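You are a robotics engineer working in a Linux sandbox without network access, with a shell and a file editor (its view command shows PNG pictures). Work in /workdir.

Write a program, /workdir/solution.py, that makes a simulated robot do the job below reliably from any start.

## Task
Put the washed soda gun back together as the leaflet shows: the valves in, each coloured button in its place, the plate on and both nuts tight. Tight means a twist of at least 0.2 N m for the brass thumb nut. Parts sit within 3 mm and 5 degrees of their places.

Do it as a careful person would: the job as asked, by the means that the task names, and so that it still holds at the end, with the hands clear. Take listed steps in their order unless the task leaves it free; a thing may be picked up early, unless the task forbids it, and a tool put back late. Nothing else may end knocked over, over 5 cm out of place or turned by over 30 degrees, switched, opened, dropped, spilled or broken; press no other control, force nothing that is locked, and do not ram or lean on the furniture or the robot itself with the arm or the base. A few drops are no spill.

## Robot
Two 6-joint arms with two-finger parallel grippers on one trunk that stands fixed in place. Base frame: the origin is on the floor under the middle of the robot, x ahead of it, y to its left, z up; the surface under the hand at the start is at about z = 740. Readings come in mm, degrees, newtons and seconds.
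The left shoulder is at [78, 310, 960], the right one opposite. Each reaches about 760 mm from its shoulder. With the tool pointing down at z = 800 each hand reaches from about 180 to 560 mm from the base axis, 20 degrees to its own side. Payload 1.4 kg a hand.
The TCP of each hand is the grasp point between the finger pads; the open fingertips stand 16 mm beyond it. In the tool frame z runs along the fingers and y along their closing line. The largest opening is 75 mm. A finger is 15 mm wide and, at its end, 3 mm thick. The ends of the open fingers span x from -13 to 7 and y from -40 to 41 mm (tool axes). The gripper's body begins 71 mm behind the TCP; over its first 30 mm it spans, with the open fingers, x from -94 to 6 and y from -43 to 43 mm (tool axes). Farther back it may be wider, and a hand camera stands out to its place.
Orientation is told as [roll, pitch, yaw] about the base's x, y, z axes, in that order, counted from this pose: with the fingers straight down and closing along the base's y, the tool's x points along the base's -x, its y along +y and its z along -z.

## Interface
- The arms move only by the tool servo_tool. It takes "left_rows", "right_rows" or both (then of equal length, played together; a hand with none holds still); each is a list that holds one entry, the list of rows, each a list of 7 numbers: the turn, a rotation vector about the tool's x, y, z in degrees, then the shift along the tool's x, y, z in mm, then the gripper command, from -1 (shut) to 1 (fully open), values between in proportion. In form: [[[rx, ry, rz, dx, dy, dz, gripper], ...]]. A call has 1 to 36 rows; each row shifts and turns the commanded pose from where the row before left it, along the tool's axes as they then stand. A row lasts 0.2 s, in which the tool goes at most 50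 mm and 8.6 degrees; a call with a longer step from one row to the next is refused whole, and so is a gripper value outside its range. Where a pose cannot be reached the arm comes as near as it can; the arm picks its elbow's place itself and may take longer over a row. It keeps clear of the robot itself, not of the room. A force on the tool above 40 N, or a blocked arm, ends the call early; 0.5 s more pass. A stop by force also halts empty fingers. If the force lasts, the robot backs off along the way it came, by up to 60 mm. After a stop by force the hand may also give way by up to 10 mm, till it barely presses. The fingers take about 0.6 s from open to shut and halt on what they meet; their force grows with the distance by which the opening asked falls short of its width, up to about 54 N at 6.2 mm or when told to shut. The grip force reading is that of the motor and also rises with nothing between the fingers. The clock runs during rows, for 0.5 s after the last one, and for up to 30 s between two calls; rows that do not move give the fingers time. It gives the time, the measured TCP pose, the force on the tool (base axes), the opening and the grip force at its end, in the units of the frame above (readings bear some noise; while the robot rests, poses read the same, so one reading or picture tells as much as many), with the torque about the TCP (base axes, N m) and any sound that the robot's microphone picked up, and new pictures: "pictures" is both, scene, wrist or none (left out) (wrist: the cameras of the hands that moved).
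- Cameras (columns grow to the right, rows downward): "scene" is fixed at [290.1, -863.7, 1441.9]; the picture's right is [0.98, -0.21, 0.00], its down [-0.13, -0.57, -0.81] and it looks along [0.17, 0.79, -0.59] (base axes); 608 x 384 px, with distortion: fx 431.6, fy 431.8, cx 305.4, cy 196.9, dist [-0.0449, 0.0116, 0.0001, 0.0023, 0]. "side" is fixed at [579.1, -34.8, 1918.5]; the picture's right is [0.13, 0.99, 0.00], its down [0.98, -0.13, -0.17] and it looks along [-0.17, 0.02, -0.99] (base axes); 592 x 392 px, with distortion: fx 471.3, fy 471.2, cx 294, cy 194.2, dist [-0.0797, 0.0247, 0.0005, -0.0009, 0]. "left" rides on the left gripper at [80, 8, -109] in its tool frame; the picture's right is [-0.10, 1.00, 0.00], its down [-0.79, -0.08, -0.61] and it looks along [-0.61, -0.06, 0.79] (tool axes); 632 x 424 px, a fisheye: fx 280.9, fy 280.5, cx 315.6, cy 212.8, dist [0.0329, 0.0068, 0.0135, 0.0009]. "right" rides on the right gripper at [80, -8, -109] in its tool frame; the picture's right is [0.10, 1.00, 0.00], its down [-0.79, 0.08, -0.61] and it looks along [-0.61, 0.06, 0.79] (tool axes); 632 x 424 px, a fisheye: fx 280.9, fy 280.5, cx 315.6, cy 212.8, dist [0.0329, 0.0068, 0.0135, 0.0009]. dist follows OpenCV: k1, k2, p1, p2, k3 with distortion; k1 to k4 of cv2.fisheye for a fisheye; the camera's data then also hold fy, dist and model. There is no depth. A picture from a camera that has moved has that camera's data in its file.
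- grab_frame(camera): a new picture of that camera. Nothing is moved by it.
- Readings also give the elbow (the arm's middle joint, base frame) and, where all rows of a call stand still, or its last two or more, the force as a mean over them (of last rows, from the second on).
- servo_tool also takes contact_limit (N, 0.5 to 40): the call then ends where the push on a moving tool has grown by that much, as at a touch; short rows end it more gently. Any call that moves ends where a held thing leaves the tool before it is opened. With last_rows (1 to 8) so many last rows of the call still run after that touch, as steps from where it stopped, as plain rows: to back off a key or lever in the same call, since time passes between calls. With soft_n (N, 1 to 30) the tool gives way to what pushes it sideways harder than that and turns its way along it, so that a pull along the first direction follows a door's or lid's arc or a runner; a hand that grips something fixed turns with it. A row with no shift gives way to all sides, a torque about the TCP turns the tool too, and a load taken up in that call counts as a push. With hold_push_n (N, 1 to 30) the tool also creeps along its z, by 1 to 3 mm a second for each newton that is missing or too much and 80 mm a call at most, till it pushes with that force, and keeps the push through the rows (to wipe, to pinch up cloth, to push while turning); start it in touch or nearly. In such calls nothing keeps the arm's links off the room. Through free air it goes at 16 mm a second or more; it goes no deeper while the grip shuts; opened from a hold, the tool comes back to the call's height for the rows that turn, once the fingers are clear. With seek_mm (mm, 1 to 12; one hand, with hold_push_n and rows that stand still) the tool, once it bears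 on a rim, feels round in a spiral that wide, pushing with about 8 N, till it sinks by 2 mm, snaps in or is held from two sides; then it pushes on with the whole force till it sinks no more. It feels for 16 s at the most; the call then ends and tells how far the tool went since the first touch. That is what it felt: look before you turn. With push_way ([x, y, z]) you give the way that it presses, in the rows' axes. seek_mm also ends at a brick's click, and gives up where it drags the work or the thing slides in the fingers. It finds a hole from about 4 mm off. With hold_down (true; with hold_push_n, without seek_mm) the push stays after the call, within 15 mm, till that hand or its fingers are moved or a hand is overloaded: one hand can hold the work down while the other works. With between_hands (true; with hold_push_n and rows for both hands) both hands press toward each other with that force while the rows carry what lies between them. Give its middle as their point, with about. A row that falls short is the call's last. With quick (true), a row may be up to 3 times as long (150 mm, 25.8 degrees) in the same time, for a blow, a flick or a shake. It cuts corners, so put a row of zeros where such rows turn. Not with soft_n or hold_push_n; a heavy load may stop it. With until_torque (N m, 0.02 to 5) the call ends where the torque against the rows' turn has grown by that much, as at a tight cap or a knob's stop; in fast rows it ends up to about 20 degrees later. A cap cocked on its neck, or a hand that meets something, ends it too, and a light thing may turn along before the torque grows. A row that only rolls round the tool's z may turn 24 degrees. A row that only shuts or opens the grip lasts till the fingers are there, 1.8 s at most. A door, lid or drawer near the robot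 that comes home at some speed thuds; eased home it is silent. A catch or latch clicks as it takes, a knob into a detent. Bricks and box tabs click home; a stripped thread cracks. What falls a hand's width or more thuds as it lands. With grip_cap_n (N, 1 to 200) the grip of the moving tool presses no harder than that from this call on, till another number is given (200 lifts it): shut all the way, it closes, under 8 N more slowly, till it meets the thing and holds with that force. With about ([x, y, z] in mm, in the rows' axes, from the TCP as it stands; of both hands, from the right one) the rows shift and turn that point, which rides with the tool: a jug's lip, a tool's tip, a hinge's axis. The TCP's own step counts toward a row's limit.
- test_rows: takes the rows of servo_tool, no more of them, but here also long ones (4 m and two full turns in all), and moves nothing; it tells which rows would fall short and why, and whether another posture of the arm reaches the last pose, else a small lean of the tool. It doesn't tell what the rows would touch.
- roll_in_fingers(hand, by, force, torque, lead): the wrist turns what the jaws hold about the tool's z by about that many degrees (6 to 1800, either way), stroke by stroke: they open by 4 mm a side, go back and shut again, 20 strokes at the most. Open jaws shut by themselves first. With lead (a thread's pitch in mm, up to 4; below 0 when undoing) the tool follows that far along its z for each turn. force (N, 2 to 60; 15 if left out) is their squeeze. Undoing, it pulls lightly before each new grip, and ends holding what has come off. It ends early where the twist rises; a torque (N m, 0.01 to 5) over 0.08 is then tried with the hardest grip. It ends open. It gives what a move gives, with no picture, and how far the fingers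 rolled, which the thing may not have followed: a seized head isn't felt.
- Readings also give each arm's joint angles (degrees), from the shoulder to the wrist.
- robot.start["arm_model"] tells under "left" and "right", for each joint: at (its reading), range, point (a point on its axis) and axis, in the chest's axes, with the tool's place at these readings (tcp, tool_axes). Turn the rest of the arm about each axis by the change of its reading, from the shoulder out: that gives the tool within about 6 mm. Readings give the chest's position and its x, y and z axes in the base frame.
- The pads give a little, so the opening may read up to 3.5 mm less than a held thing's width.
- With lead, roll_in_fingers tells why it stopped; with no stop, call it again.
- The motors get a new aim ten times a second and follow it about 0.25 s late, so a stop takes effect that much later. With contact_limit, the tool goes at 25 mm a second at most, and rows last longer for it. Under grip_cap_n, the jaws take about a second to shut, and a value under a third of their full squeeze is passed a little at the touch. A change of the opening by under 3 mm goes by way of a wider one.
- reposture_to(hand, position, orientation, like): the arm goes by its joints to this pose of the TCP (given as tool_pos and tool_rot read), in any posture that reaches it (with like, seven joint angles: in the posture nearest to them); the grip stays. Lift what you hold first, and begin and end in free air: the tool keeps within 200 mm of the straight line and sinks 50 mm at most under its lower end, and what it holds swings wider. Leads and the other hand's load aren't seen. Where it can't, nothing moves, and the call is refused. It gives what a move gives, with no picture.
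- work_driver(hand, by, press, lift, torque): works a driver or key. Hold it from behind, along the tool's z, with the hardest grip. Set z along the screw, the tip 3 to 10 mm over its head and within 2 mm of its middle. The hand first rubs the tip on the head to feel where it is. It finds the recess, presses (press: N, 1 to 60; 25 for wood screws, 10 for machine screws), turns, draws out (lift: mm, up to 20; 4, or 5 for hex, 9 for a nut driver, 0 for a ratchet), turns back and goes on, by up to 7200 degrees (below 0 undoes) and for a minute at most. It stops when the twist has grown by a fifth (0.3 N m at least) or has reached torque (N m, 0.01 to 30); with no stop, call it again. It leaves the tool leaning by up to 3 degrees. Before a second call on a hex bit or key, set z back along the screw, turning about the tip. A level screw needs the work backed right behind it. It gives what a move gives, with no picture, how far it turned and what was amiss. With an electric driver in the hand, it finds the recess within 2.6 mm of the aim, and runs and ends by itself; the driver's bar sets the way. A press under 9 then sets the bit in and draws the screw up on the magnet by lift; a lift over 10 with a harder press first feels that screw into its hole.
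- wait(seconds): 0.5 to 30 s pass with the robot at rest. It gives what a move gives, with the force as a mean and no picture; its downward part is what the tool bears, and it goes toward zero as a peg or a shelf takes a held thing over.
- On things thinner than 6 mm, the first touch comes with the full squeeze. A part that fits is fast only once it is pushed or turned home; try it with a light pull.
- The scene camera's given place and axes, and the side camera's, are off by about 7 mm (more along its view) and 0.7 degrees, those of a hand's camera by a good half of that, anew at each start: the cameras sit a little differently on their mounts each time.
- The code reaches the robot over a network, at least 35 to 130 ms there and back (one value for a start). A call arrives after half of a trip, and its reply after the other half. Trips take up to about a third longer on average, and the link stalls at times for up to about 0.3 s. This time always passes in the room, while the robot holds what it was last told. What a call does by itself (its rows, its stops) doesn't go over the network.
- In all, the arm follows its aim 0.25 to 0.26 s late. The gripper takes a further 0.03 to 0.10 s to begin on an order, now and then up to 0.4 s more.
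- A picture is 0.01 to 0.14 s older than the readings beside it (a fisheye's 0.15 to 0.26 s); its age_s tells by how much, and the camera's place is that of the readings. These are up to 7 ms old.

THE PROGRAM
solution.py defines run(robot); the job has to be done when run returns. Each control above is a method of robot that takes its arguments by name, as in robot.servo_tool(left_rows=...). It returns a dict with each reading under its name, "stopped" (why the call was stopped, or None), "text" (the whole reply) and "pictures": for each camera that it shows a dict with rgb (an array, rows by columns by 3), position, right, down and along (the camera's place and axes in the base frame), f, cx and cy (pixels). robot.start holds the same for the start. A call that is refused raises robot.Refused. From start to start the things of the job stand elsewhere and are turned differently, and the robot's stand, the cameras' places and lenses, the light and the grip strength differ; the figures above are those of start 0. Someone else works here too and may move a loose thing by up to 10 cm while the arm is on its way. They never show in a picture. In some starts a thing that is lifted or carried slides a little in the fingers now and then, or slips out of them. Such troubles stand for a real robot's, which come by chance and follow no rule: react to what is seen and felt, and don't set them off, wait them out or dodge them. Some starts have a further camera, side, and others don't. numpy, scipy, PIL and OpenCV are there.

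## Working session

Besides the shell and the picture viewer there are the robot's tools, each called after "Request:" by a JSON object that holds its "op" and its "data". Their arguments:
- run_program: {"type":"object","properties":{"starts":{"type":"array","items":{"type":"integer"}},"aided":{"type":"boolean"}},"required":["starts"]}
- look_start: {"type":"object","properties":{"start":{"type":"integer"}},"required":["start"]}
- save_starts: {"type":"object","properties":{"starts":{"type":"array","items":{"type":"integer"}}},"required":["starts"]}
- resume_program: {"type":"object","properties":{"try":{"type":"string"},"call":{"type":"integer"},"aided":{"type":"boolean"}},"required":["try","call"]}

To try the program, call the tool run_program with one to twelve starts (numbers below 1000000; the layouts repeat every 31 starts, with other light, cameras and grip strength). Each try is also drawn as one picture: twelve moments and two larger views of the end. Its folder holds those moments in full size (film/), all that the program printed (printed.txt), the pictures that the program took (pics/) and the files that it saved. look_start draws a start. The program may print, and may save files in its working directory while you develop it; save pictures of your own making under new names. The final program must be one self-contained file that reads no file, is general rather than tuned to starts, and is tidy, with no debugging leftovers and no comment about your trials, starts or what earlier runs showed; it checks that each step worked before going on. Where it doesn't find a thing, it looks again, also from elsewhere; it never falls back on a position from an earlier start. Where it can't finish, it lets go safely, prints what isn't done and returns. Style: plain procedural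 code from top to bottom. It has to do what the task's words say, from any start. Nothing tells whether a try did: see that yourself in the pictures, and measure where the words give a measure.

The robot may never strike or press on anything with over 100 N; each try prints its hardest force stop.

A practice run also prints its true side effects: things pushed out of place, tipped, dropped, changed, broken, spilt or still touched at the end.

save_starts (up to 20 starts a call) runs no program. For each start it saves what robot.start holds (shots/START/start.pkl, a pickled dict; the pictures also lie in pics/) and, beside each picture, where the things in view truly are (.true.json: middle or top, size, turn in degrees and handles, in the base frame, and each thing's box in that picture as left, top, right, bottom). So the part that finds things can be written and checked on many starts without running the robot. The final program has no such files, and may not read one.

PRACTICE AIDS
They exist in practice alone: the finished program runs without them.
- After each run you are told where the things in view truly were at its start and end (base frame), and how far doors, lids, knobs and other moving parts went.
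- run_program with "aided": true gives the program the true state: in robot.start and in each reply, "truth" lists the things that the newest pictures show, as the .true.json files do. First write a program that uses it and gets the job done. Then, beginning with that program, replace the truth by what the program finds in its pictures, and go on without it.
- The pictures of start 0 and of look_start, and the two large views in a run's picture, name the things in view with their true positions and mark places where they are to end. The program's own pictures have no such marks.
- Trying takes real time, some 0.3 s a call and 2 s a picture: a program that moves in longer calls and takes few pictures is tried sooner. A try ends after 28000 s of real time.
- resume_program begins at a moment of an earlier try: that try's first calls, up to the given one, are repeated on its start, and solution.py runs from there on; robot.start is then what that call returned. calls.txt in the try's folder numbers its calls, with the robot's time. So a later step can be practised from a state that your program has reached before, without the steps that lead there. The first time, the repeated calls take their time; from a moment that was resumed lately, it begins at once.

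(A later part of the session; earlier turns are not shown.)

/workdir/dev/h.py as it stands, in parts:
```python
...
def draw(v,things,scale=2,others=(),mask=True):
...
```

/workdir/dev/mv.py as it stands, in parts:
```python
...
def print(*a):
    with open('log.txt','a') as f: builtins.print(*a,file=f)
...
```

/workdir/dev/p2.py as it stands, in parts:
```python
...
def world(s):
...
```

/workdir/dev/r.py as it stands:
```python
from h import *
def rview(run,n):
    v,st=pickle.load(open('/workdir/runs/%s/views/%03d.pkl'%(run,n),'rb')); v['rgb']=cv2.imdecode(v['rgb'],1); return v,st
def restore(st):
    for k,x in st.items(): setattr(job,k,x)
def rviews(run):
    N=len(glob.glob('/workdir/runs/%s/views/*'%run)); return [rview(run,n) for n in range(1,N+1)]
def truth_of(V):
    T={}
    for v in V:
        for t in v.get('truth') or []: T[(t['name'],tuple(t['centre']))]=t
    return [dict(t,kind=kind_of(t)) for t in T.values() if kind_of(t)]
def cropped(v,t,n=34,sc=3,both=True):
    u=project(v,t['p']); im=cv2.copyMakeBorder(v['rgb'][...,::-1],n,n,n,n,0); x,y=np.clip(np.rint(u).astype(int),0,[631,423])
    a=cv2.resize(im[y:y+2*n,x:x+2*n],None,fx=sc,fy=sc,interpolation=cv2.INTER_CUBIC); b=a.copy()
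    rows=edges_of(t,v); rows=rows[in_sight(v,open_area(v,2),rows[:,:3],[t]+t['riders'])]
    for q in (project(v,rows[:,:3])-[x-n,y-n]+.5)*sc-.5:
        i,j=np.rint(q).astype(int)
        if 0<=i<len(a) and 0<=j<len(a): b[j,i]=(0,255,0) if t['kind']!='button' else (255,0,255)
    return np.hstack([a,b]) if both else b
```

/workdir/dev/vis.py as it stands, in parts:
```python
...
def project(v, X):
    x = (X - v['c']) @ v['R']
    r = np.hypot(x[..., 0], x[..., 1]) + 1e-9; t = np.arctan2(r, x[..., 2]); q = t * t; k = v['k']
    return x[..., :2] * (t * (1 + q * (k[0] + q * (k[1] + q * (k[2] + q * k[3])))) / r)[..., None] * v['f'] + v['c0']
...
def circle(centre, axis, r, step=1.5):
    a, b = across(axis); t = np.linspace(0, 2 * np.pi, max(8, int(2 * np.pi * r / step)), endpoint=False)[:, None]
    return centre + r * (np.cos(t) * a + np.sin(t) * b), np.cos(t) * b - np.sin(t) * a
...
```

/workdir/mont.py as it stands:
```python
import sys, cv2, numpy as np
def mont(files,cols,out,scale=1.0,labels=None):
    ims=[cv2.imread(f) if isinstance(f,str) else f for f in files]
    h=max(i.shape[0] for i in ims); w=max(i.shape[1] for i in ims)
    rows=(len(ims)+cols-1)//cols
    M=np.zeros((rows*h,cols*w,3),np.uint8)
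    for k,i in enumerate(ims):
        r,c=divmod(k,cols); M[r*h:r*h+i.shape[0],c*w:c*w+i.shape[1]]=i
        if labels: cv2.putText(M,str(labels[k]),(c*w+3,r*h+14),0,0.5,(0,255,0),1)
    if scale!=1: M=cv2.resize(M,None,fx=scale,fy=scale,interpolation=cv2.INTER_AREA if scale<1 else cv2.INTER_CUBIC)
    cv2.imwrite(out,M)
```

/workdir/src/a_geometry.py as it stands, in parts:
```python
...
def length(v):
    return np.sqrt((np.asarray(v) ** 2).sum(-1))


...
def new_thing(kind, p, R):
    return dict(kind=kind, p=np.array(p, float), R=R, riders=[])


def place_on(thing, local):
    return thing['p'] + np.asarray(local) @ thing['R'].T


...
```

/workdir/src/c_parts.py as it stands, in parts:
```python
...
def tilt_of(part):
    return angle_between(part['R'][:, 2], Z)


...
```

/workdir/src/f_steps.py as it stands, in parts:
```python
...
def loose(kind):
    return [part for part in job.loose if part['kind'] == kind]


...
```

```bash
cd /workdir; grep -v '  view\|  \. ' runs/021_start0/log.txt | cut -c1-230
```

```text
22/5 survey [np.float64(0.6729182001598483), np.float64(0.6136925657602187)] [0.76 0.79 0.62] gun [492.69  92.1  838.23] -89.61 {'left': array([ 0.52,  0.18, -0.99,  0.39, -0.04, -0.15]), 'right': array([ 0.49, -0.33, -0.52, -1.63
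86/13 part plate [356.28 216.74 761.48] 0.01 -117.57 None None
86/13 part button [ 568.51 -225.57  758.47] 0.01 -156.92 0.66 [ 0.2   0.94 -0.43]
86/13 part button [ 504.07 -305.12  748.6 ] 0.0 -144.4 0.65 [ 0.68  0.52 -0.43]
86/13 part button [409.27  72.12 758.69] 0.01 -123.87 0.76 [-0.65 -0.44  0.23]
86/13 part button [ 324.17 -205.36  758.32] 0.01 -83.6 0.73 [ 0.49  0.31 -0.37]
86/13 part button [290.63 -63.46 758.4 ] 0.02 -86.78 0.75 [ 1.17 -0.03  0.5 ]
86/13 part button [306.21 -20.4  758.53] 0.01 -79.97 0.77 [-1.    0.67  0.24]
86/13 part nut [ 383.79 -153.28  760.85] 0.05 49.53 0.76 [ 0.32  0.82 -0.27]
86/13 part nut [449.77 218.82 760.7 ] 0.04 -47.94 0.63 [ 0.27  1.01 -0.33]
86/13 part valve [261.59 175.07 753.52] 0.04 -20.87 0.67 [ 0.03  0.07 -0.15]
86/13 part valve [372.21  14.96 763.52] 0.03 -84.36 0.57 [-0.04  0.04 -0.09]
86/13 part valve [572.31 406.55 753.22] 34.93 -120.24 0.5 [-0.1  -0.07  0.41]
86/13 part valve [580.62 238.34 753.34] 0.03 -90.76 0.54 [-0.06 -0.04 -0.34]
86/13 part valve [562.52 189.54 763.27] 0.03 -158.34 0.6 [-0.05 -0.02 -0.26]
86/13 part valve [573.09 181.73 753.36] 32.6 149.7 0.75 [-0.1  -0.08  0.46]
86/13 lacking []
86/16 gun cost 13.22 barred 1 options 83
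86/16 drag 4.89 0 [-28.98  -7.76   0.  ] to [472.36  85.04 838.  ] -81.04 blockers 1
86/18 relay cost 0.59
101/18 sight button [411.22  72.96 758.98] moved [1.95 0.85 0.29] tilt 0.05 0.8 ('blue g', [401.0, 66.0, 758.0], 'tilt', 0, 'yaw', 94.0)
103/18 lower miss [0.11 1.94 0.72] lag [ 0.08  0.04 -0.19 -0.09  0.14  0.15] had [0. 0. 0. 0. 0. 0.] dir [ 3.63  1.39 -5.02]
104/18 sight button [412.74  72.78 759.39] moved [ 1.52 -0.19  0.4 ] tilt 0.07 0.54 ('blue g', [401.0, 66.0, 758.0], 'tilt', 0, 'yaw', 94.0)
104/18 take miss [1.63 1.85 1.13]
108/18 held [ 1.52  0.   15.97] axis [-0.58  0.   -0.82] moved [-0.29  0.   -0.03] 0.17 at [410.57  68.74 788.13] ('blue g', [398.0, 62.0, 789.0], 'tilt', 3, 'yaw', 94.0)
112/19 held [ 0.89  0.02 15.88] axis [-0.58 -0.   -0.81] moved [-0.63  0.02 -0.09] 0.29 at [ 462.22 -221.1   808.2 ] ('blue g', [445.0, -226.0, 813.0], 'tilt', 4, 'yaw', 89.0)
114/19 lower miss [0.71 2.62 1.37] lag [ 0.32 -0.11 -0.17  0.1   0.05  0.13] had [ 0.03  0.02 -0.07 -0.04  0.05  0.06] dir [ 5.21  1.59 -6.8 ]
119/19 sight button [ 453.18 -223.21  758.14] moved [-5.29 -2.42 -0.37] tilt 0.04 0.78 ('blue g', [441.0, -226.0, 758.0], 'tilt', 0, 'yaw', 89.0)
127/20 gun [492.38  91.72 838.99] moved [-0.31 -0.37  0.76] tilt 0.78 0.71
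129/20 lower miss [ 0.24  1.13 -0.95] lag [ 0.07  0.15 -0.05  0.03  0.16  0.14] had [0. 0. 0. 0. 0. 0.] dir [ 0.74  5.55 -6.29]
134/20 dragged [-40.89  -1.49   0.  ] of [-28.98  -7.76   0.  ] ('soda g', [465.0, 65.0, 805.0], 'tilt', 0, 'yaw', -79.0)
141/20 gun guess [464.97  92.78 838.99] -78.45 ('soda g', [465.0, 65.0, 805.0], 'tilt', 0, 'yaw', -79.0)
146/21 gun found [464.78  92.65 841.81] -78.7 ('soda g', [465.0, 65.0, 805.0], 'tilt', 0, 'yaw', -79.0)
146/23 gun cost 2.56 barred 0 options 0
146/24 FIT valve None [261.59 175.07 753.52] left 309.13 10.0
153/24 sight valve [262.87 174.91 753.55] moved [ 1.28 -0.16  0.03] tilt 0.07 0.67 ('gun va', [257.0, 177.0, 753.0], 'tilt', 0, 'yaw', 56.0)
156/24 lower miss [ 2.54 -0.04  0.15] lag [ 0.31  0.04 -0.12 -0.32 -0.03  0.21] had [ 0.03  0.06 -0.02  0.01  0.07  0.06] dir [ 5.89  2.44 -8.33]
158/24 lower miss [0.83 0.44 0.55] lag [ 0.15 -0.27  0.17 -0.2  -0.    0.26] had [ 0.15  0.08 -0.07 -0.12  0.05  0.14] dir [ 5.89  2.44 -8.33]
159/24 sight valve [262.03 174.45 753.59] moved [-0.84 -0.45  0.04] tilt 0.1 0.63 ('gun va', [257.0, 177.0, 753.0], 'tilt', 0, 'yaw', 56.0)
159/24 take miss [ 0.1  -0.01  0.59]
162/24 held [ 3.35 -0.06 22.57] axis [-0.16  0.   -0.99] moved [-0.04 -0.06  0.  ] 0.66 at [257.92 176.47 790.63] ('gun va', [253.0, 179.0, 790.0], 'tilt', 1, 'yaw', 56.0)
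166/25 gun [464.91  94.69 839.69] moved [ 0.13  2.04 -2.11] tilt 1.01 0.72
166/25 held [ 3.23 -0.08 22.59] axis [-0.15  0.   -0.99] moved [-0.12 -0.02  0.02] 0.69 at [471.05 119.26 887.3 ] ('gun va', [467.0, 116.0, 886.0], 'tilt', 1, 'yaw', 88.0)
168/25 lower miss [-1.41 -0.16 -1.91] lag [-0.05  0.35 -0.15  0.35 -0.07 -0.1 ] had [ 0.21 -0.03  0.   -0.2   0.05  0.24] dir [ 0.27  6.35 -6.62]
169/25 gun [464.05  92.42 839.35] moved [-0.86 -2.27 -0.34] tilt 0.82 0.78
169/25 held [ 3.38 -0.16 22.56] axis [-0.15  0.   -0.99] moved [ 0.15 -0.08 -0.02] 0.62 at [474.57 125.17 860.61] ('gun va', [471.0, 124.0, 860.0], 'tilt', 1, 'yaw', 88.0)
169/25 put 0 off [-1.83  2.57 24.71] over entry 8.22 tilt 0.51
172/25 gun [464.37  92.12 839.27] moved [ 0.32 -0.3  -0.08] tilt 0.8 0.75
172/25 held [ 3.17 -0.17 22.55] axis [-0.15  0.   -0.99] moved [-0.21 -0.01 -0.01] 0.47 at [471.91 122.18 842.62] ('gun va', [468.0, 122.0, 842.0], 'tilt', 1, 'yaw', 88.0)
172/25 put 1 off [ 0.04 -0.72  6.74] over entry -9.76 tilt 0.35
175/25 gun [464.37  92.31 839.53] moved [-0.    0.19  0.25] tilt 0.82 0.77
175/25 held [ 2.75 -0.17 22.4 ] axis [-0.15  0.   -0.99] moved [-0.42 -0.   -0.15] 0.45 at [472.21 122.64 836.11] ('gun va', [468.0, 122.0, 835.0], 'tilt', 1, 'yaw', 88.0)
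175/25 home 3 [-0.28 -0.42  0.01]
178/25 gun [464.58  92.45 840.16] moved [0.21 0.14 0.63] tilt 1.02 0.73
178/25 seated [ 0.04 -0.03 -0.5 ] 0.65 ('gun va', [468.0, 122.0, 834.0], 'tilt', 0, 'yaw', 88.0) ('soda g', [465.0, 65.0, 805.0], 'tilt', 0, 'yaw', -79.0)
178/26 FIT valve None [372.21  14.96 763.52] left -54.36 10.0
182/26 sight valve [369.23   6.78 763.52] moved [-2.98 -8.19 -0.01] tilt 0.04 0.54 ('gun va', [363.0, 10.0, 763.0], 'tilt', 0, 'yaw', 171.0)
184/26 lower miss [ 0.07 -1.29  1.19] lag [-0.13 -0.1  -0.12  0.02  0.11 -0.31] had [ 0.19  0.11 -0.06 -0.06  0.03  0.2 ] dir [ 2.91  2.33 -5.24]
185/26 sight valve [368.41   6.28 763.41] moved [-0.82 -0.49 -0.1 ] tilt 0.02 0.5 ('gun va', [363.0, 10.0, 763.0], 'tilt', 0, 'yaw', 171.0)
185/26 take miss [-0.75 -1.78  0.99]
189/26 held [ 2.38  0.12 22.44] axis [-0.17  0.   -0.99] moved [-0.05  0.12  0.12] 0.29 at [365.41  10.3  792.8 ] ('gun va', [360.0, 13.0, 794.0], 'tilt', 1, 'yaw', 172.0)
192/27 gun [464.67  94.3  839.45] moved [ 0.09  1.85 -0.71] tilt 1.12 0.73
192/27 held [ 2.39  0.11 22.52] axis [-0.17  0.   -0.99] moved [ 0.01 -0.01  0.08] 0.26 at [477.12  94.06 884.68] ('gun va', [472.0, 91.0, 887.0], 'tilt', 1, 'yaw', -165.0)
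194/27 lower miss [-0.53  0.18 -3.69] lag [ 0.    0.33  0.26 -0.24 -0.06  0.1 ] had [ 0.14  0.07 -0.11 -0.05  0.07  0.08] dir [-0.05  6.91 -6.86]
196/27 lower miss [ 0.03  0.6  -0.28] lag [ 0.05  0.12 -0.14  0.17  0.02  0.14] had [ 0.14  0.2  -0.01 -0.14  0.04  0.12] dir [-0.05  6.91 -6.86]
197/27 gun [464.16  92.42 839.26] moved [-0.51 -1.88 -0.2 ] tilt 1.18 0.78
197/27 held [ 2.37  0.09 22.52] axis [-0.16  0.   -0.99] moved [-0.02 -0.02 -0.  ] 0.32 at [478.45  96.67 859.05] ('gun va', [474.0, 96.0, 862.0], 'tilt', 1, 'yaw', -165.0)
197/27 put 0 off [-0.9   0.8  22.89] over entry 6.39 tilt 0.41
201/27 gun [464.16  92.17 839.27] moved [-0.   -0.26  0.01] tilt 1.11 0.75
201/27 held [ 2.57  0.02 22.53] axis [-0.17  0.   -0.99] moved [ 0.21 -0.07  0.01] 0.32 at [478.02  95.77 845.69] ('gun va', [474.0, 95.0, 848.0], 'tilt', 1, 'yaw', -165.0)
201/27 put 1 off [-0.63  0.28  9.51] over entry -6.99 tilt 0.32
204/27 gun [464.55  92.34 839.53] moved [0.39 0.18 0.26] tilt 1.1 0.74
204/27 held [ 2.6   0.03 22.56] axis [-0.17  0.   -0.99] moved [0.03 0.01 0.03] 0.26 at [477.76  95.66 836.93] ('gun va', [473.0, 95.0, 839.0], 'tilt', 1, 'yaw', -165.0)
204/27 home 3 [-0.7  -0.38  0.5 ]
207/27 gun [464.19  92.91 839.45] moved [-0.36  0.56 -0.07] tilt 1.22 0.7
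207/27 seated [-0.02  0.02 -0.27] 0.67 ('gun va', [474.0, 95.0, 834.0], 'tilt', 0, 'yaw', -155.0) ('soda g', [465.0, 65.0, 805.0], 'tilt', 0, 'yaw', -79.0)
207/27 FIT valve None [562.52 189.54 763.27] left -8.34 15.0
209/28 sight valve [564.69 189.03 763.27] moved [ 2.17 -0.51 -0.  ] tilt 0.04 0.71 ('gun va', [559.0, 185.0, 763.0], 'tilt', 0, 'yaw', 4.0)
212/28 lower miss [-0.22 -0.24  0.65] lag [-0.   -0.21  0.26 -0.14 -0.04 -0.18] had [ 0.16  0.25 -0.06 -0.08  0.05  0.18] dir [ 1.85  3.37 -5.23]
213/28 sight valve [563.99 186.05 763.21] moved [-0.7  -2.97 -0.05] tilt 0.05 0.63 ('gun va', [559.0, 185.0, 763.0], 'tilt', 0, 'yaw', 4.0)
213/28 take miss [-0.72 -3.51  1.1 ]
215/28 lower miss [-0.45 -0.69 -0.21] lag [-0.06  0.07 -0.1   0.14 -0.11  0.06] had [ 0.16  0.16  0.04 -0.13  0.04  0.11] dir [ 1.85  3.37 -5.23]
216/28 sight valve [564.19 185.76 763.19] moved [ 0.2  -0.29 -0.03] tilt 0.07 0.63 ('gun va', [559.0, 185.0, 763.0], 'tilt', 0, 'yaw', 4.0)
216/28 take miss [-0.25 -0.99 -0.24]
221/28 held [ 4.58 -0.23 22.89] axis [-0.25  0.   -0.97] moved [-0.42 -0.23 -0.49] 0.63 at [559.41 185.97 791.19] ('gun va', [554.0, 184.0, 791.0], 'tilt', 2, 'yaw', 4.0)
224/29 gun [463.04  92.77 837.74] moved [-1.15 -0.14 -1.71] tilt 1.2 0.69
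224/29 held [ 4.58 -0.37 22.63] axis [-0.24  0.01 -0.97] moved [-0.01 -0.14 -0.27] 0.68 at [482.75  69.09 883.12] ('gun va', [478.0, 69.0, 883.0], 'tilt', 2, 'yaw', -17.0)
226/29 lower miss [-0.86 -0.44 -1.76] lag [-0.09  0.3  -0.16  0.2  -0.01 -0.03] had [ 0.14  0.19  0.   -0.08 -0.01  0.13] dir [ 0.05  6.73 -6.78]
227/29 gun [463.92  91.59 839.11] moved [ 0.88 -1.18  1.37] tilt 1.37 0.73
227/29 held [ 4.64 -0.43 22.45] axis [-0.24  0.01 -0.97] moved [ 0.06 -0.06 -0.17] 0.57 at [483.08  68.65 859.29] ('gun va', [478.0, 69.0, 859.0], 'tilt', 1, 'yaw', -17.0)
227/29 put 0 off [-1.23  0.22 22.76] over entry 6.26 tilt 0.68
231/29 gun [464.    91.53 839.34] moved [ 0.08 -0.07  0.23] tilt 1.43 0.73
231/29 held [ 4.62 -0.37 22.39] axis [-0.24  0.01 -0.97] moved [-0.02  0.06 -0.06] 0.56 at [483.63  66.17 848.74] ('gun va', [479.0, 67.0, 848.0], 'tilt', 1, 'yaw', -18.0)
231/29 put 1 off [ 1.    0.38 11.9 ] over entry -4.59 tilt 0.83
234/29 gun [464.25  91.58 839.63] moved [0.25 0.06 0.29] tilt 1.49 0.7
234/29 held [ 4.77 -0.4  22.43] axis [-0.23  0.01 -0.97] moved [ 0.15 -0.02  0.04] 0.33 at [483.61  66.78 836.04] ('gun va', [479.0, 68.0, 835.0], 'tilt', 1, 'yaw', -17.0)
234/29 home 3 [-0.    0.24 -1.01]
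237/29 gun [464.61  92.43 839.8 ] moved [0.36 0.85 0.17] tilt 1.4 0.69
237/29 seated [ 0.01  0.02 -1.07] 0.64 ('gun va', [479.0, 67.0, 834.0], 'tilt', 0, 'yaw', -17.0) ('soda g', [465.0, 65.0, 805.0], 'tilt', 0, 'yaw', -79.0)
237/29 FIT valve None [580.62 238.34 753.34] left -10.76 15.0
240/30 sight valve [584.43 237.17 753.26] moved [ 3.81 -1.17 -0.08] tilt 0.07 0.6 ('gun va', [578.0, 234.0, 753.0], 'tilt', 0, 'yaw', -150.0)
242/30 lower miss [0.98 1.18 0.24] lag [ 0.16 -0.13  0.21 -0.35 -0.12  0.18] had [ 0.1   0.32 -0.06  0.   -0.01  0.12] dir [ 1.75  3.47 -5.22]
243/30 sight valve [582.48 235.63 753.14] moved [-1.95 -1.54 -0.11] tilt 0.09 0.45 ('gun va', [578.0, 234.0, 753.0], 'tilt', 0, 'yaw', -150.0)
243/30 take miss [-0.98 -0.46  0.33]
247/30 held [ 5.11 -0.   22.58] axis [-0.26 -0.   -0.97] moved [-0.33 -0.   -0.1 ] 0.24 at [574.41 236.53 777.71] ('gun va', [573.0, 234.0, 782.0], 'tilt', 1, 'yaw', -149.0)
250/30 gun [465.35  92.19 838.92] moved [ 0.74 -0.25 -0.88] tilt 1.27 0.62
250/30 held [ 4.62  0.04 22.47] axis [-0.25 -0.   -0.97] moved [-0.5   0.05 -0.11] 0.28 at [445.23 118.76 882.15] ('gun va', [441.0, 117.0, 887.0], 'tilt', 2, 'yaw', -167.0)
253/30 lower miss [ 0.19 -0.13  2.15] lag [-0.01 -0.34  0.07 -0.02  0.02 -0.07] had [ 0.17  0.26  0.02 -0.14 -0.06  0.19] dir [ 1.19  5.04 -6.23]
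254/30 gun [465.39  91.44 838.77] moved [ 0.04 -0.75 -0.16] tilt 1.24 0.66
254/30 held [ 4.7   0.05 22.62] axis [-0.24 -0.   -0.97] moved [0.08 0.01 0.15] 0.3 at [446.01 117.42 855.72] ('gun va', [443.0, 117.0, 861.0], 'tilt', 1, 'yaw', -168.0)
254/30 put 0 off [-0.99 -0.32 20.2 ] over entry 3.7 tilt 0.23
257/31 gun [465.45  91.16 838.45] moved [ 0.06 -0.28 -0.32] tilt 1.38 0.67
257/31 held [ 4.71  0.03 22.65] axis [-0.24  0.   -0.97] moved [ 0.01 -0.02  0.03] 0.39 at [446.84 116.13 846.07] ('gun va', [443.0, 116.0, 852.0], 'tilt', 1, 'yaw', -168.0)
257/31 put 1 off [ 0.05  0.34 10.71] over entry -5.8 tilt 0.11
260/31 gun [465.77  91.23 838.22] moved [ 0.32  0.07 -0.23] tilt 1.52 0.65
260/31 held [ 4.83  0.02 22.77] axis [-0.24  0.   -0.97] moved [ 0.12 -0.01  0.11] 0.41 at [447.09 116.23 845.84] ('gun va', [443.0, 115.0, 851.0], 'tilt', 1, 'yaw', -168.0)
260/31 home 3 [ 0.01  0.24 10.64]
264/31 gun [465.69  91.09 838.39] moved [-0.08 -0.13  0.17] tilt 1.57 0.64
264/31 held [ 4.75  0.   22.77] axis [-0.24  0.   -0.97] moved [-0.08 -0.02  0.  ] 0.39 at [447.56 115.72 845.88] ('gun va', [444.0, 115.0, 851.0], 'tilt', 1, 'yaw', -167.0)
264/31 home 7 [ 0.47  0.75 10.51]
267/31 gun [465.64  91.35 838.46] moved [-0.05  0.26  0.07] tilt 1.65 0.65
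267/31 held [ 4.64 -0.   22.76] axis [-0.23  0.   -0.97] moved [-0.12 -0.01 -0.01] 0.42 at [447.77 115.8  846.02] ('gun va', [444.0, 115.0, 851.0], 'tilt', 1, 'yaw', -167.0)
267/31 home 12 [ 0.7   0.98 10.57]
269/31 gun [465.43  91.75 839.32] moved [-0.21  0.39  0.86] tilt 1.47 0.54
269/31 seated [ 0.03 -0.04 -0.39] 0.21 ('gun va', [428.0, 126.0, 844.0], 'tilt', 82, 'yaw', -120.0) ('soda g', [465.0, 65.0, 805.0], 'tilt', 0, 'yaw', -79.0)
269/31 FIT valve None [573.09 181.73 753.36] left 329.7 40.0
272/32 sight valve [573.61 190.95 750.01] moved [ 0.51  9.22 -3.36] tilt 58.81 0.27 ('gun va', [555.0, 91.0, 763.0], 'tilt', 0, 'yaw', -11.0)
```

```bash
cd /workdir; grep -n 'view\|sight\|held\|FIT' runs/021_start0/log.txt | awk '/view/{v=$NF} !/view/{print v, $2,$3,$4,$5}' | tr '\n' ';' | cut -c1-2500; cat > dev/s1.py <<'E'
from r import *
# s1.py run n n n : crops round the TCP of views, with the next state's held part / loose parts drawn
run=sys.argv[1]; ims=[]
for n in map(int,sys.argv[2:]):
    v,st=rview(run,n)
    try: st2=rview(run,n+1)[1]
    except Exception: st2=st
    restore(st); aim(v); T=[t for t in st2['loose'] if length(t['p']-v['p'])<90]+[st2['gun']]
    if st2['held'] and st['held']: T.append(new_thing(st2['held']['kind'],place_on(v,st2['grip']['p']),v['R']@st2['grip']['R']))
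    im=draw(v,T,3,mask=False); raw=cv2.resize(v['rgb'][...,::-1],None,fx=3,fy=3,interpolation=cv2.INTER_CUBIC)
    x,y=(project(v,place_on(v,[2,0,22]))*3).astype(int); sl=np.s_[max(0,y-130):y+110,x-110:x+110]
    o=np.vstack([raw[sl],im[sl]]); cv2.putText(o,str(n),(2,14),0,.5,(0,0,255)); ims.append(o)
mont(ims,7,'/workdir/v/a.png')
E
```

```text
25 sight button [411.22 72.96;26 sight button [412.74 72.78;27 held [ 1.52 0.;28 held [ 0.89 0.02;29 sight button [ 453.18;34 FIT valve None [261.59;35 sight valve [262.87 174.91;36 sight valve [262.03 174.45;37 held [ 3.35 -0.06;38 held [ 3.23 -0.08;39 held [ 3.38 -0.16;40 held [ 3.17 -0.17;41 held [ 2.75 -0.17;42 FIT valve None [372.21;43 sight valve [369.23 6.78;44 sight valve [368.41 6.28;45 held [ 2.38 0.12;46 held [ 2.39 0.11;47 held [ 2.37 0.09;48 held [ 2.57 0.02;49 held [ 2.6 0.03;50 FIT valve None [562.52;51 sight valve [564.69 189.03;52 sight valve [563.99 186.05;53 sight valve [564.19 185.76;54 held [ 4.58 -0.23;55 held [ 4.58 -0.37;56 held [ 4.64 -0.43;57 held [ 4.62 -0.37;58 held [ 4.77 -0.4;59 FIT valve None [580.62;60 sight valve [584.43 237.17;61 sight valve [582.48 235.63;62 held [ 5.11 -0.;63 held [ 4.62 0.04;64 held [ 4.7 0.05;65 held [ 4.71 0.03;66 held [ 4.83 0.02;67 held [ 4.75 0.;68 held [ 4.64 -0.;69 FIT valve None [573.09;70 sight valve [573.61 190.95;
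```

```bash
cd /workdir/dev; rm -f ../v/a.png; python s1.py 021_start0 26 27 44 46 61 62 64
```

```text
(no output)
```

View /workdir/v/a.png

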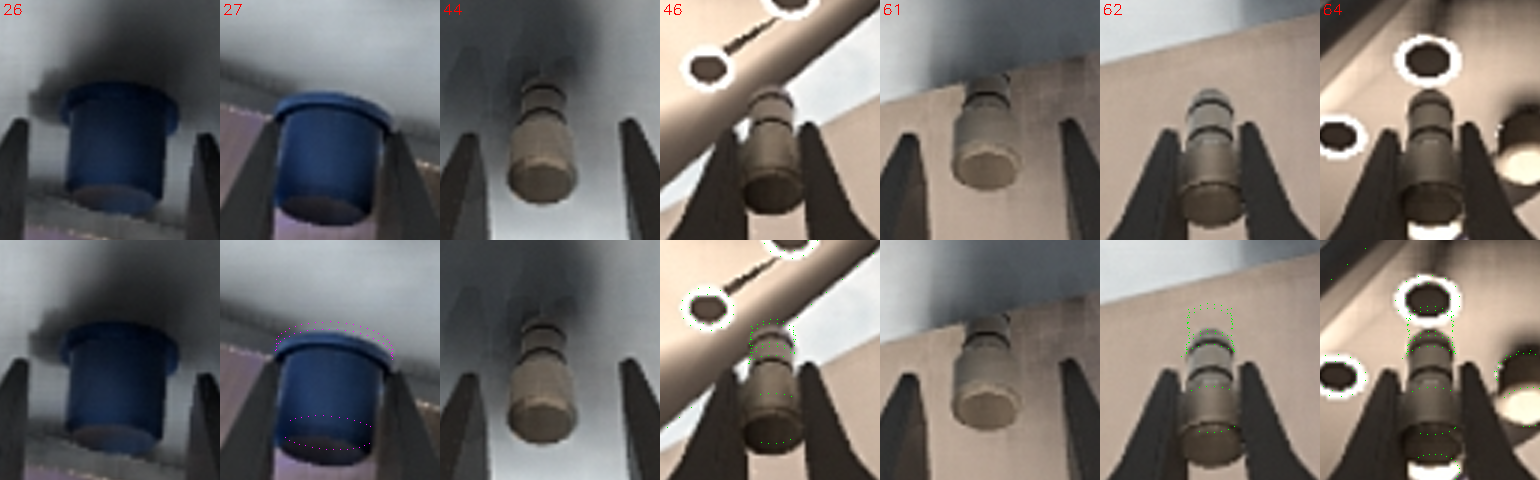

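```bash
cd /workdir; grep -A5 'take miss' runs/021_start0/log.txt | cut -c1-200
```

```text
104/18 take miss [1.63 1.85 1.13]
105/18   . 33 r 1 [406.5  68.9 772.8] off [0.7 2.1 5.3] F [-0.5, -1.1, 0.6] Mz 0.05 w 29.0 
106/18   . 34 r 2 [406.4  69.1 773. ] off [0.7 2.3 5.4] F [0.0, -0.8, 0.7] Mz 0.01 w 18.3 
108/18   . 35 r 6 [403.6  65.5 802.2] off [ -2.8  -3.6 -10.7] F [-0.3, -0.1, -0.8] Mz -0.04 w 18.3 
108/18   view 27
108/18 held [ 1.52  0.   15.97] axis [-0.58  0.   -0.82] moved [-0.29  0.   -0.03] 0.17 at [410.57  68.74 788.13] ('blue g', [398.0, 62.0, 789.0], 'tilt', 3, 'yaw', 94.0)
--
159/24 take miss [ 0.1  -0.01  0.59]
160/24   . 57 l 2 [261.7 174.9 776.4] off [ 2.5 -0.9  3.1] F [-0.4, -0.3, 1.4] Mz -0.01 w 10.3 
162/24   . 58 l 6 [257.9 176.8 813.4] off [-3.8  1.9 -3. ] F [0.3, 0.3, -1.1] Mz 0.01 w 10.3 
162/24   view 37
162/24 held [ 3.35 -0.06 22.57] axis [-0.16  0.   -0.99] moved [-0.04 -0.06  0.  ] 0.66 at [257.92 176.47 790.63] ('gun va', [253.0, 179.0, 790.0], 'tilt', 1, 'yaw', 56.0)
166/25   . 59 l 13 [470.4 120.  910.1] off [-2.2 -3.4  4.5] F [-1.4, 0.5, -0.2] Mz -0.05 w 10.3 
--
185/26 take miss [-0.75 -1.78  0.99]
186/26   . 71 l 1 [367.    7.8 784.3] off [2.2 0.4 3.9] F [0.6, -1.3, -0.1] Mz 0.02 w 24.3 
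187/26   . 72 l 2 [366.9   7.7 784.2] off [2.2 0.3 3.8] F [0.8, 0.7, 1.4] Mz -0.03 w 9.9 
189/26   . 73 l 6 [364.9  11.1 815.4] off [-2.   3.5 -8.9] F [-0.2, -0.3, -1.7] Mz 0.02 w 9.9 
189/26   view 45
189/26 held [ 2.38  0.12 22.44] axis [-0.17  0.   -0.99] moved [-0.05  0.12  0.12] 0.29 at [365.41  10.3  792.8 ] ('gun va', [360.0, 13.0, 794.0], 'tilt', 1, 'yaw', 172.0)
--
213/28 take miss [-0.72 -3.51  1.1 ]
215/28   . 87 l 8 [563.1 186.9 787.1] off [3.7 1.6 8.9] F [0.7, -0.6, 0.4] Mz 0.01 w 24.2 
215/28 lower miss [-0.45 -0.69 -0.21] lag [-0.06  0.07 -0.1   0.14 -0.11  0.06] had [ 0.16  0.16  0.04 -0.13  0.04  0.11] dir [ 1.85  3.37 -5.23]
216/28   . 88 l 2 [563.1 186.9 787.1] off [3.7 1.6 8.9] F [0.4, 0.0, 0.5] Mz -0.01 w 24.2 
216/28   view 53
216/28 sight valve [564.19 185.76 763.19] moved [ 0.2  -0.29 -0.03] tilt 0.07 0.63 ('gun va', [559.0, 185.0, 763.0], 'tilt', 0, 'yaw', 4.0)
216/28 take miss [-0.25 -0.99 -0.24]
217/28   . 89 l 1 [562.6 185.5 786.9] off [3.3 1.3 8.7] F [0.2, -0.1, 0.6] Mz -0.01 w 24.2 
218/28   . 90 l 1 [562.5 184.8 786.8] off [3.2 0.1 8.6] F [-0.3, -0.5, 0.7] Mz -0.02 w 24.2 
219/28   . 91 l 2 [562.4 185.  786.7] off [3.1 0.3 8.5] F [1.2, -0.7, 1.1] Mz 0.03 w 10.8 
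221/28   . 92 l 6 [558.4 186.5 814.5] off [ -4.    1.4 -12.2] F [-0.1, 0.2, -0.7] Mz -0.04 w 10.8 
221/28   view 54
--
243/30 take miss [-0.98 -0.46  0.33]
244/30   . 105 l 1 [579.6 235.5 770.9] off [0.4 0.7 3.8] F [2.5, -0.3, 0.2] Mz -0.07 w 24.3 
246/30   . 106 l 2 [578.8 235.8 771.3] off [-0.4  1.   4.2] F [-2.4, 0.5, 0.2] Mz -0.04 w 10.4 
247/30   . 107 l 6 [574.3 236.7 800.9] off [ -4.5   0.9 -10.5] F [0.4, 0.2, -2.1] Mz 0.02 w 10.4 
247/30   view 62
247/30 held [ 5.11 -0.   22.58] axis [-0.26 -0.   -0.97] moved [-0.33 -0.   -0.1 ] 0.24 at [574.41 236.53 777.71] ('gun va', [573.0, 234.0, 782.0], 'tilt', 1, 'yaw', -149.0)
```

```bash
cd /workdir; grep -B3 'take miss' runs/021_start0/log.txt | grep '  \. ' | cut -c1-200
```

```text
104/18   . 32 r 2 [406.3  68.6 773.6] off [-0.   2.9  6. ] F [0.5, 0.5, 0.9] Mz -0.04 w 29.0 
159/24   . 56 l 2 [261.7 174.8 776.4] off [ 2.5 -1.   3.1] F [0.0, 0.5, 0.9] Mz -0.03 w 24.1 
185/26   . 70 l 2 [368.9   8.4 785.8] off [2.9 0.1 5.4] F [0.2, 0.6, 0.8] Mz -0.02 w 24.3 
213/28   . 86 l 2 [563.3 189.8 785.8] off [3.1 1.3 7.8] F [0.3, 0.8, 1.0] Mz 0.01 w 24.2 
216/28   . 88 l 2 [563.1 186.9 787.1] off [3.7 1.6 8.9] F [0.4, 0.0, 0.5] Mz -0.01 w 24.2 
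243/30   . 104 l 2 [582.1 236.3 776.5] off [2.8 0.7 9.3] F [0.5, 0.5, 0.7] Mz -0.05 w 24.3 
```

```bash
cd /workdir
cat > dev/q4.py <<'E'
from h import *
import matplotlib
E
python - <<'E'
import sys; sys.path.insert(0,'/workdir/dev')
from p2 import *
P=[]
for s in range(31):
    world(s)
    for p in job.loose[1:]: P.append(np.r_[(p['p']-job.board['p'])@job.board['R'],tilt_of(p),s,p['p']])
P=np.array(P); print(len(P),P.min(0),P.max(0))
im=np.full((600,1100,3),255,np.uint8); cv2.rectangle(im,(550-330,350-150),(550+330,350+150),(0,0,0))
for p in P: cv2.circle(im,(int(550+p[0]),int(350-p[1])),3,(0,0,255) if p[3]>10 else (0,120,0),-1)
cv2.imwrite('/workdir/v/a.png',im)
E
```

```text
432 [-368.   -188.     -4.38    0.      0.    200.   -439.    745.62] [400.   236.18  13.5  179.82  30.   724.   475.   763.5 ]
```

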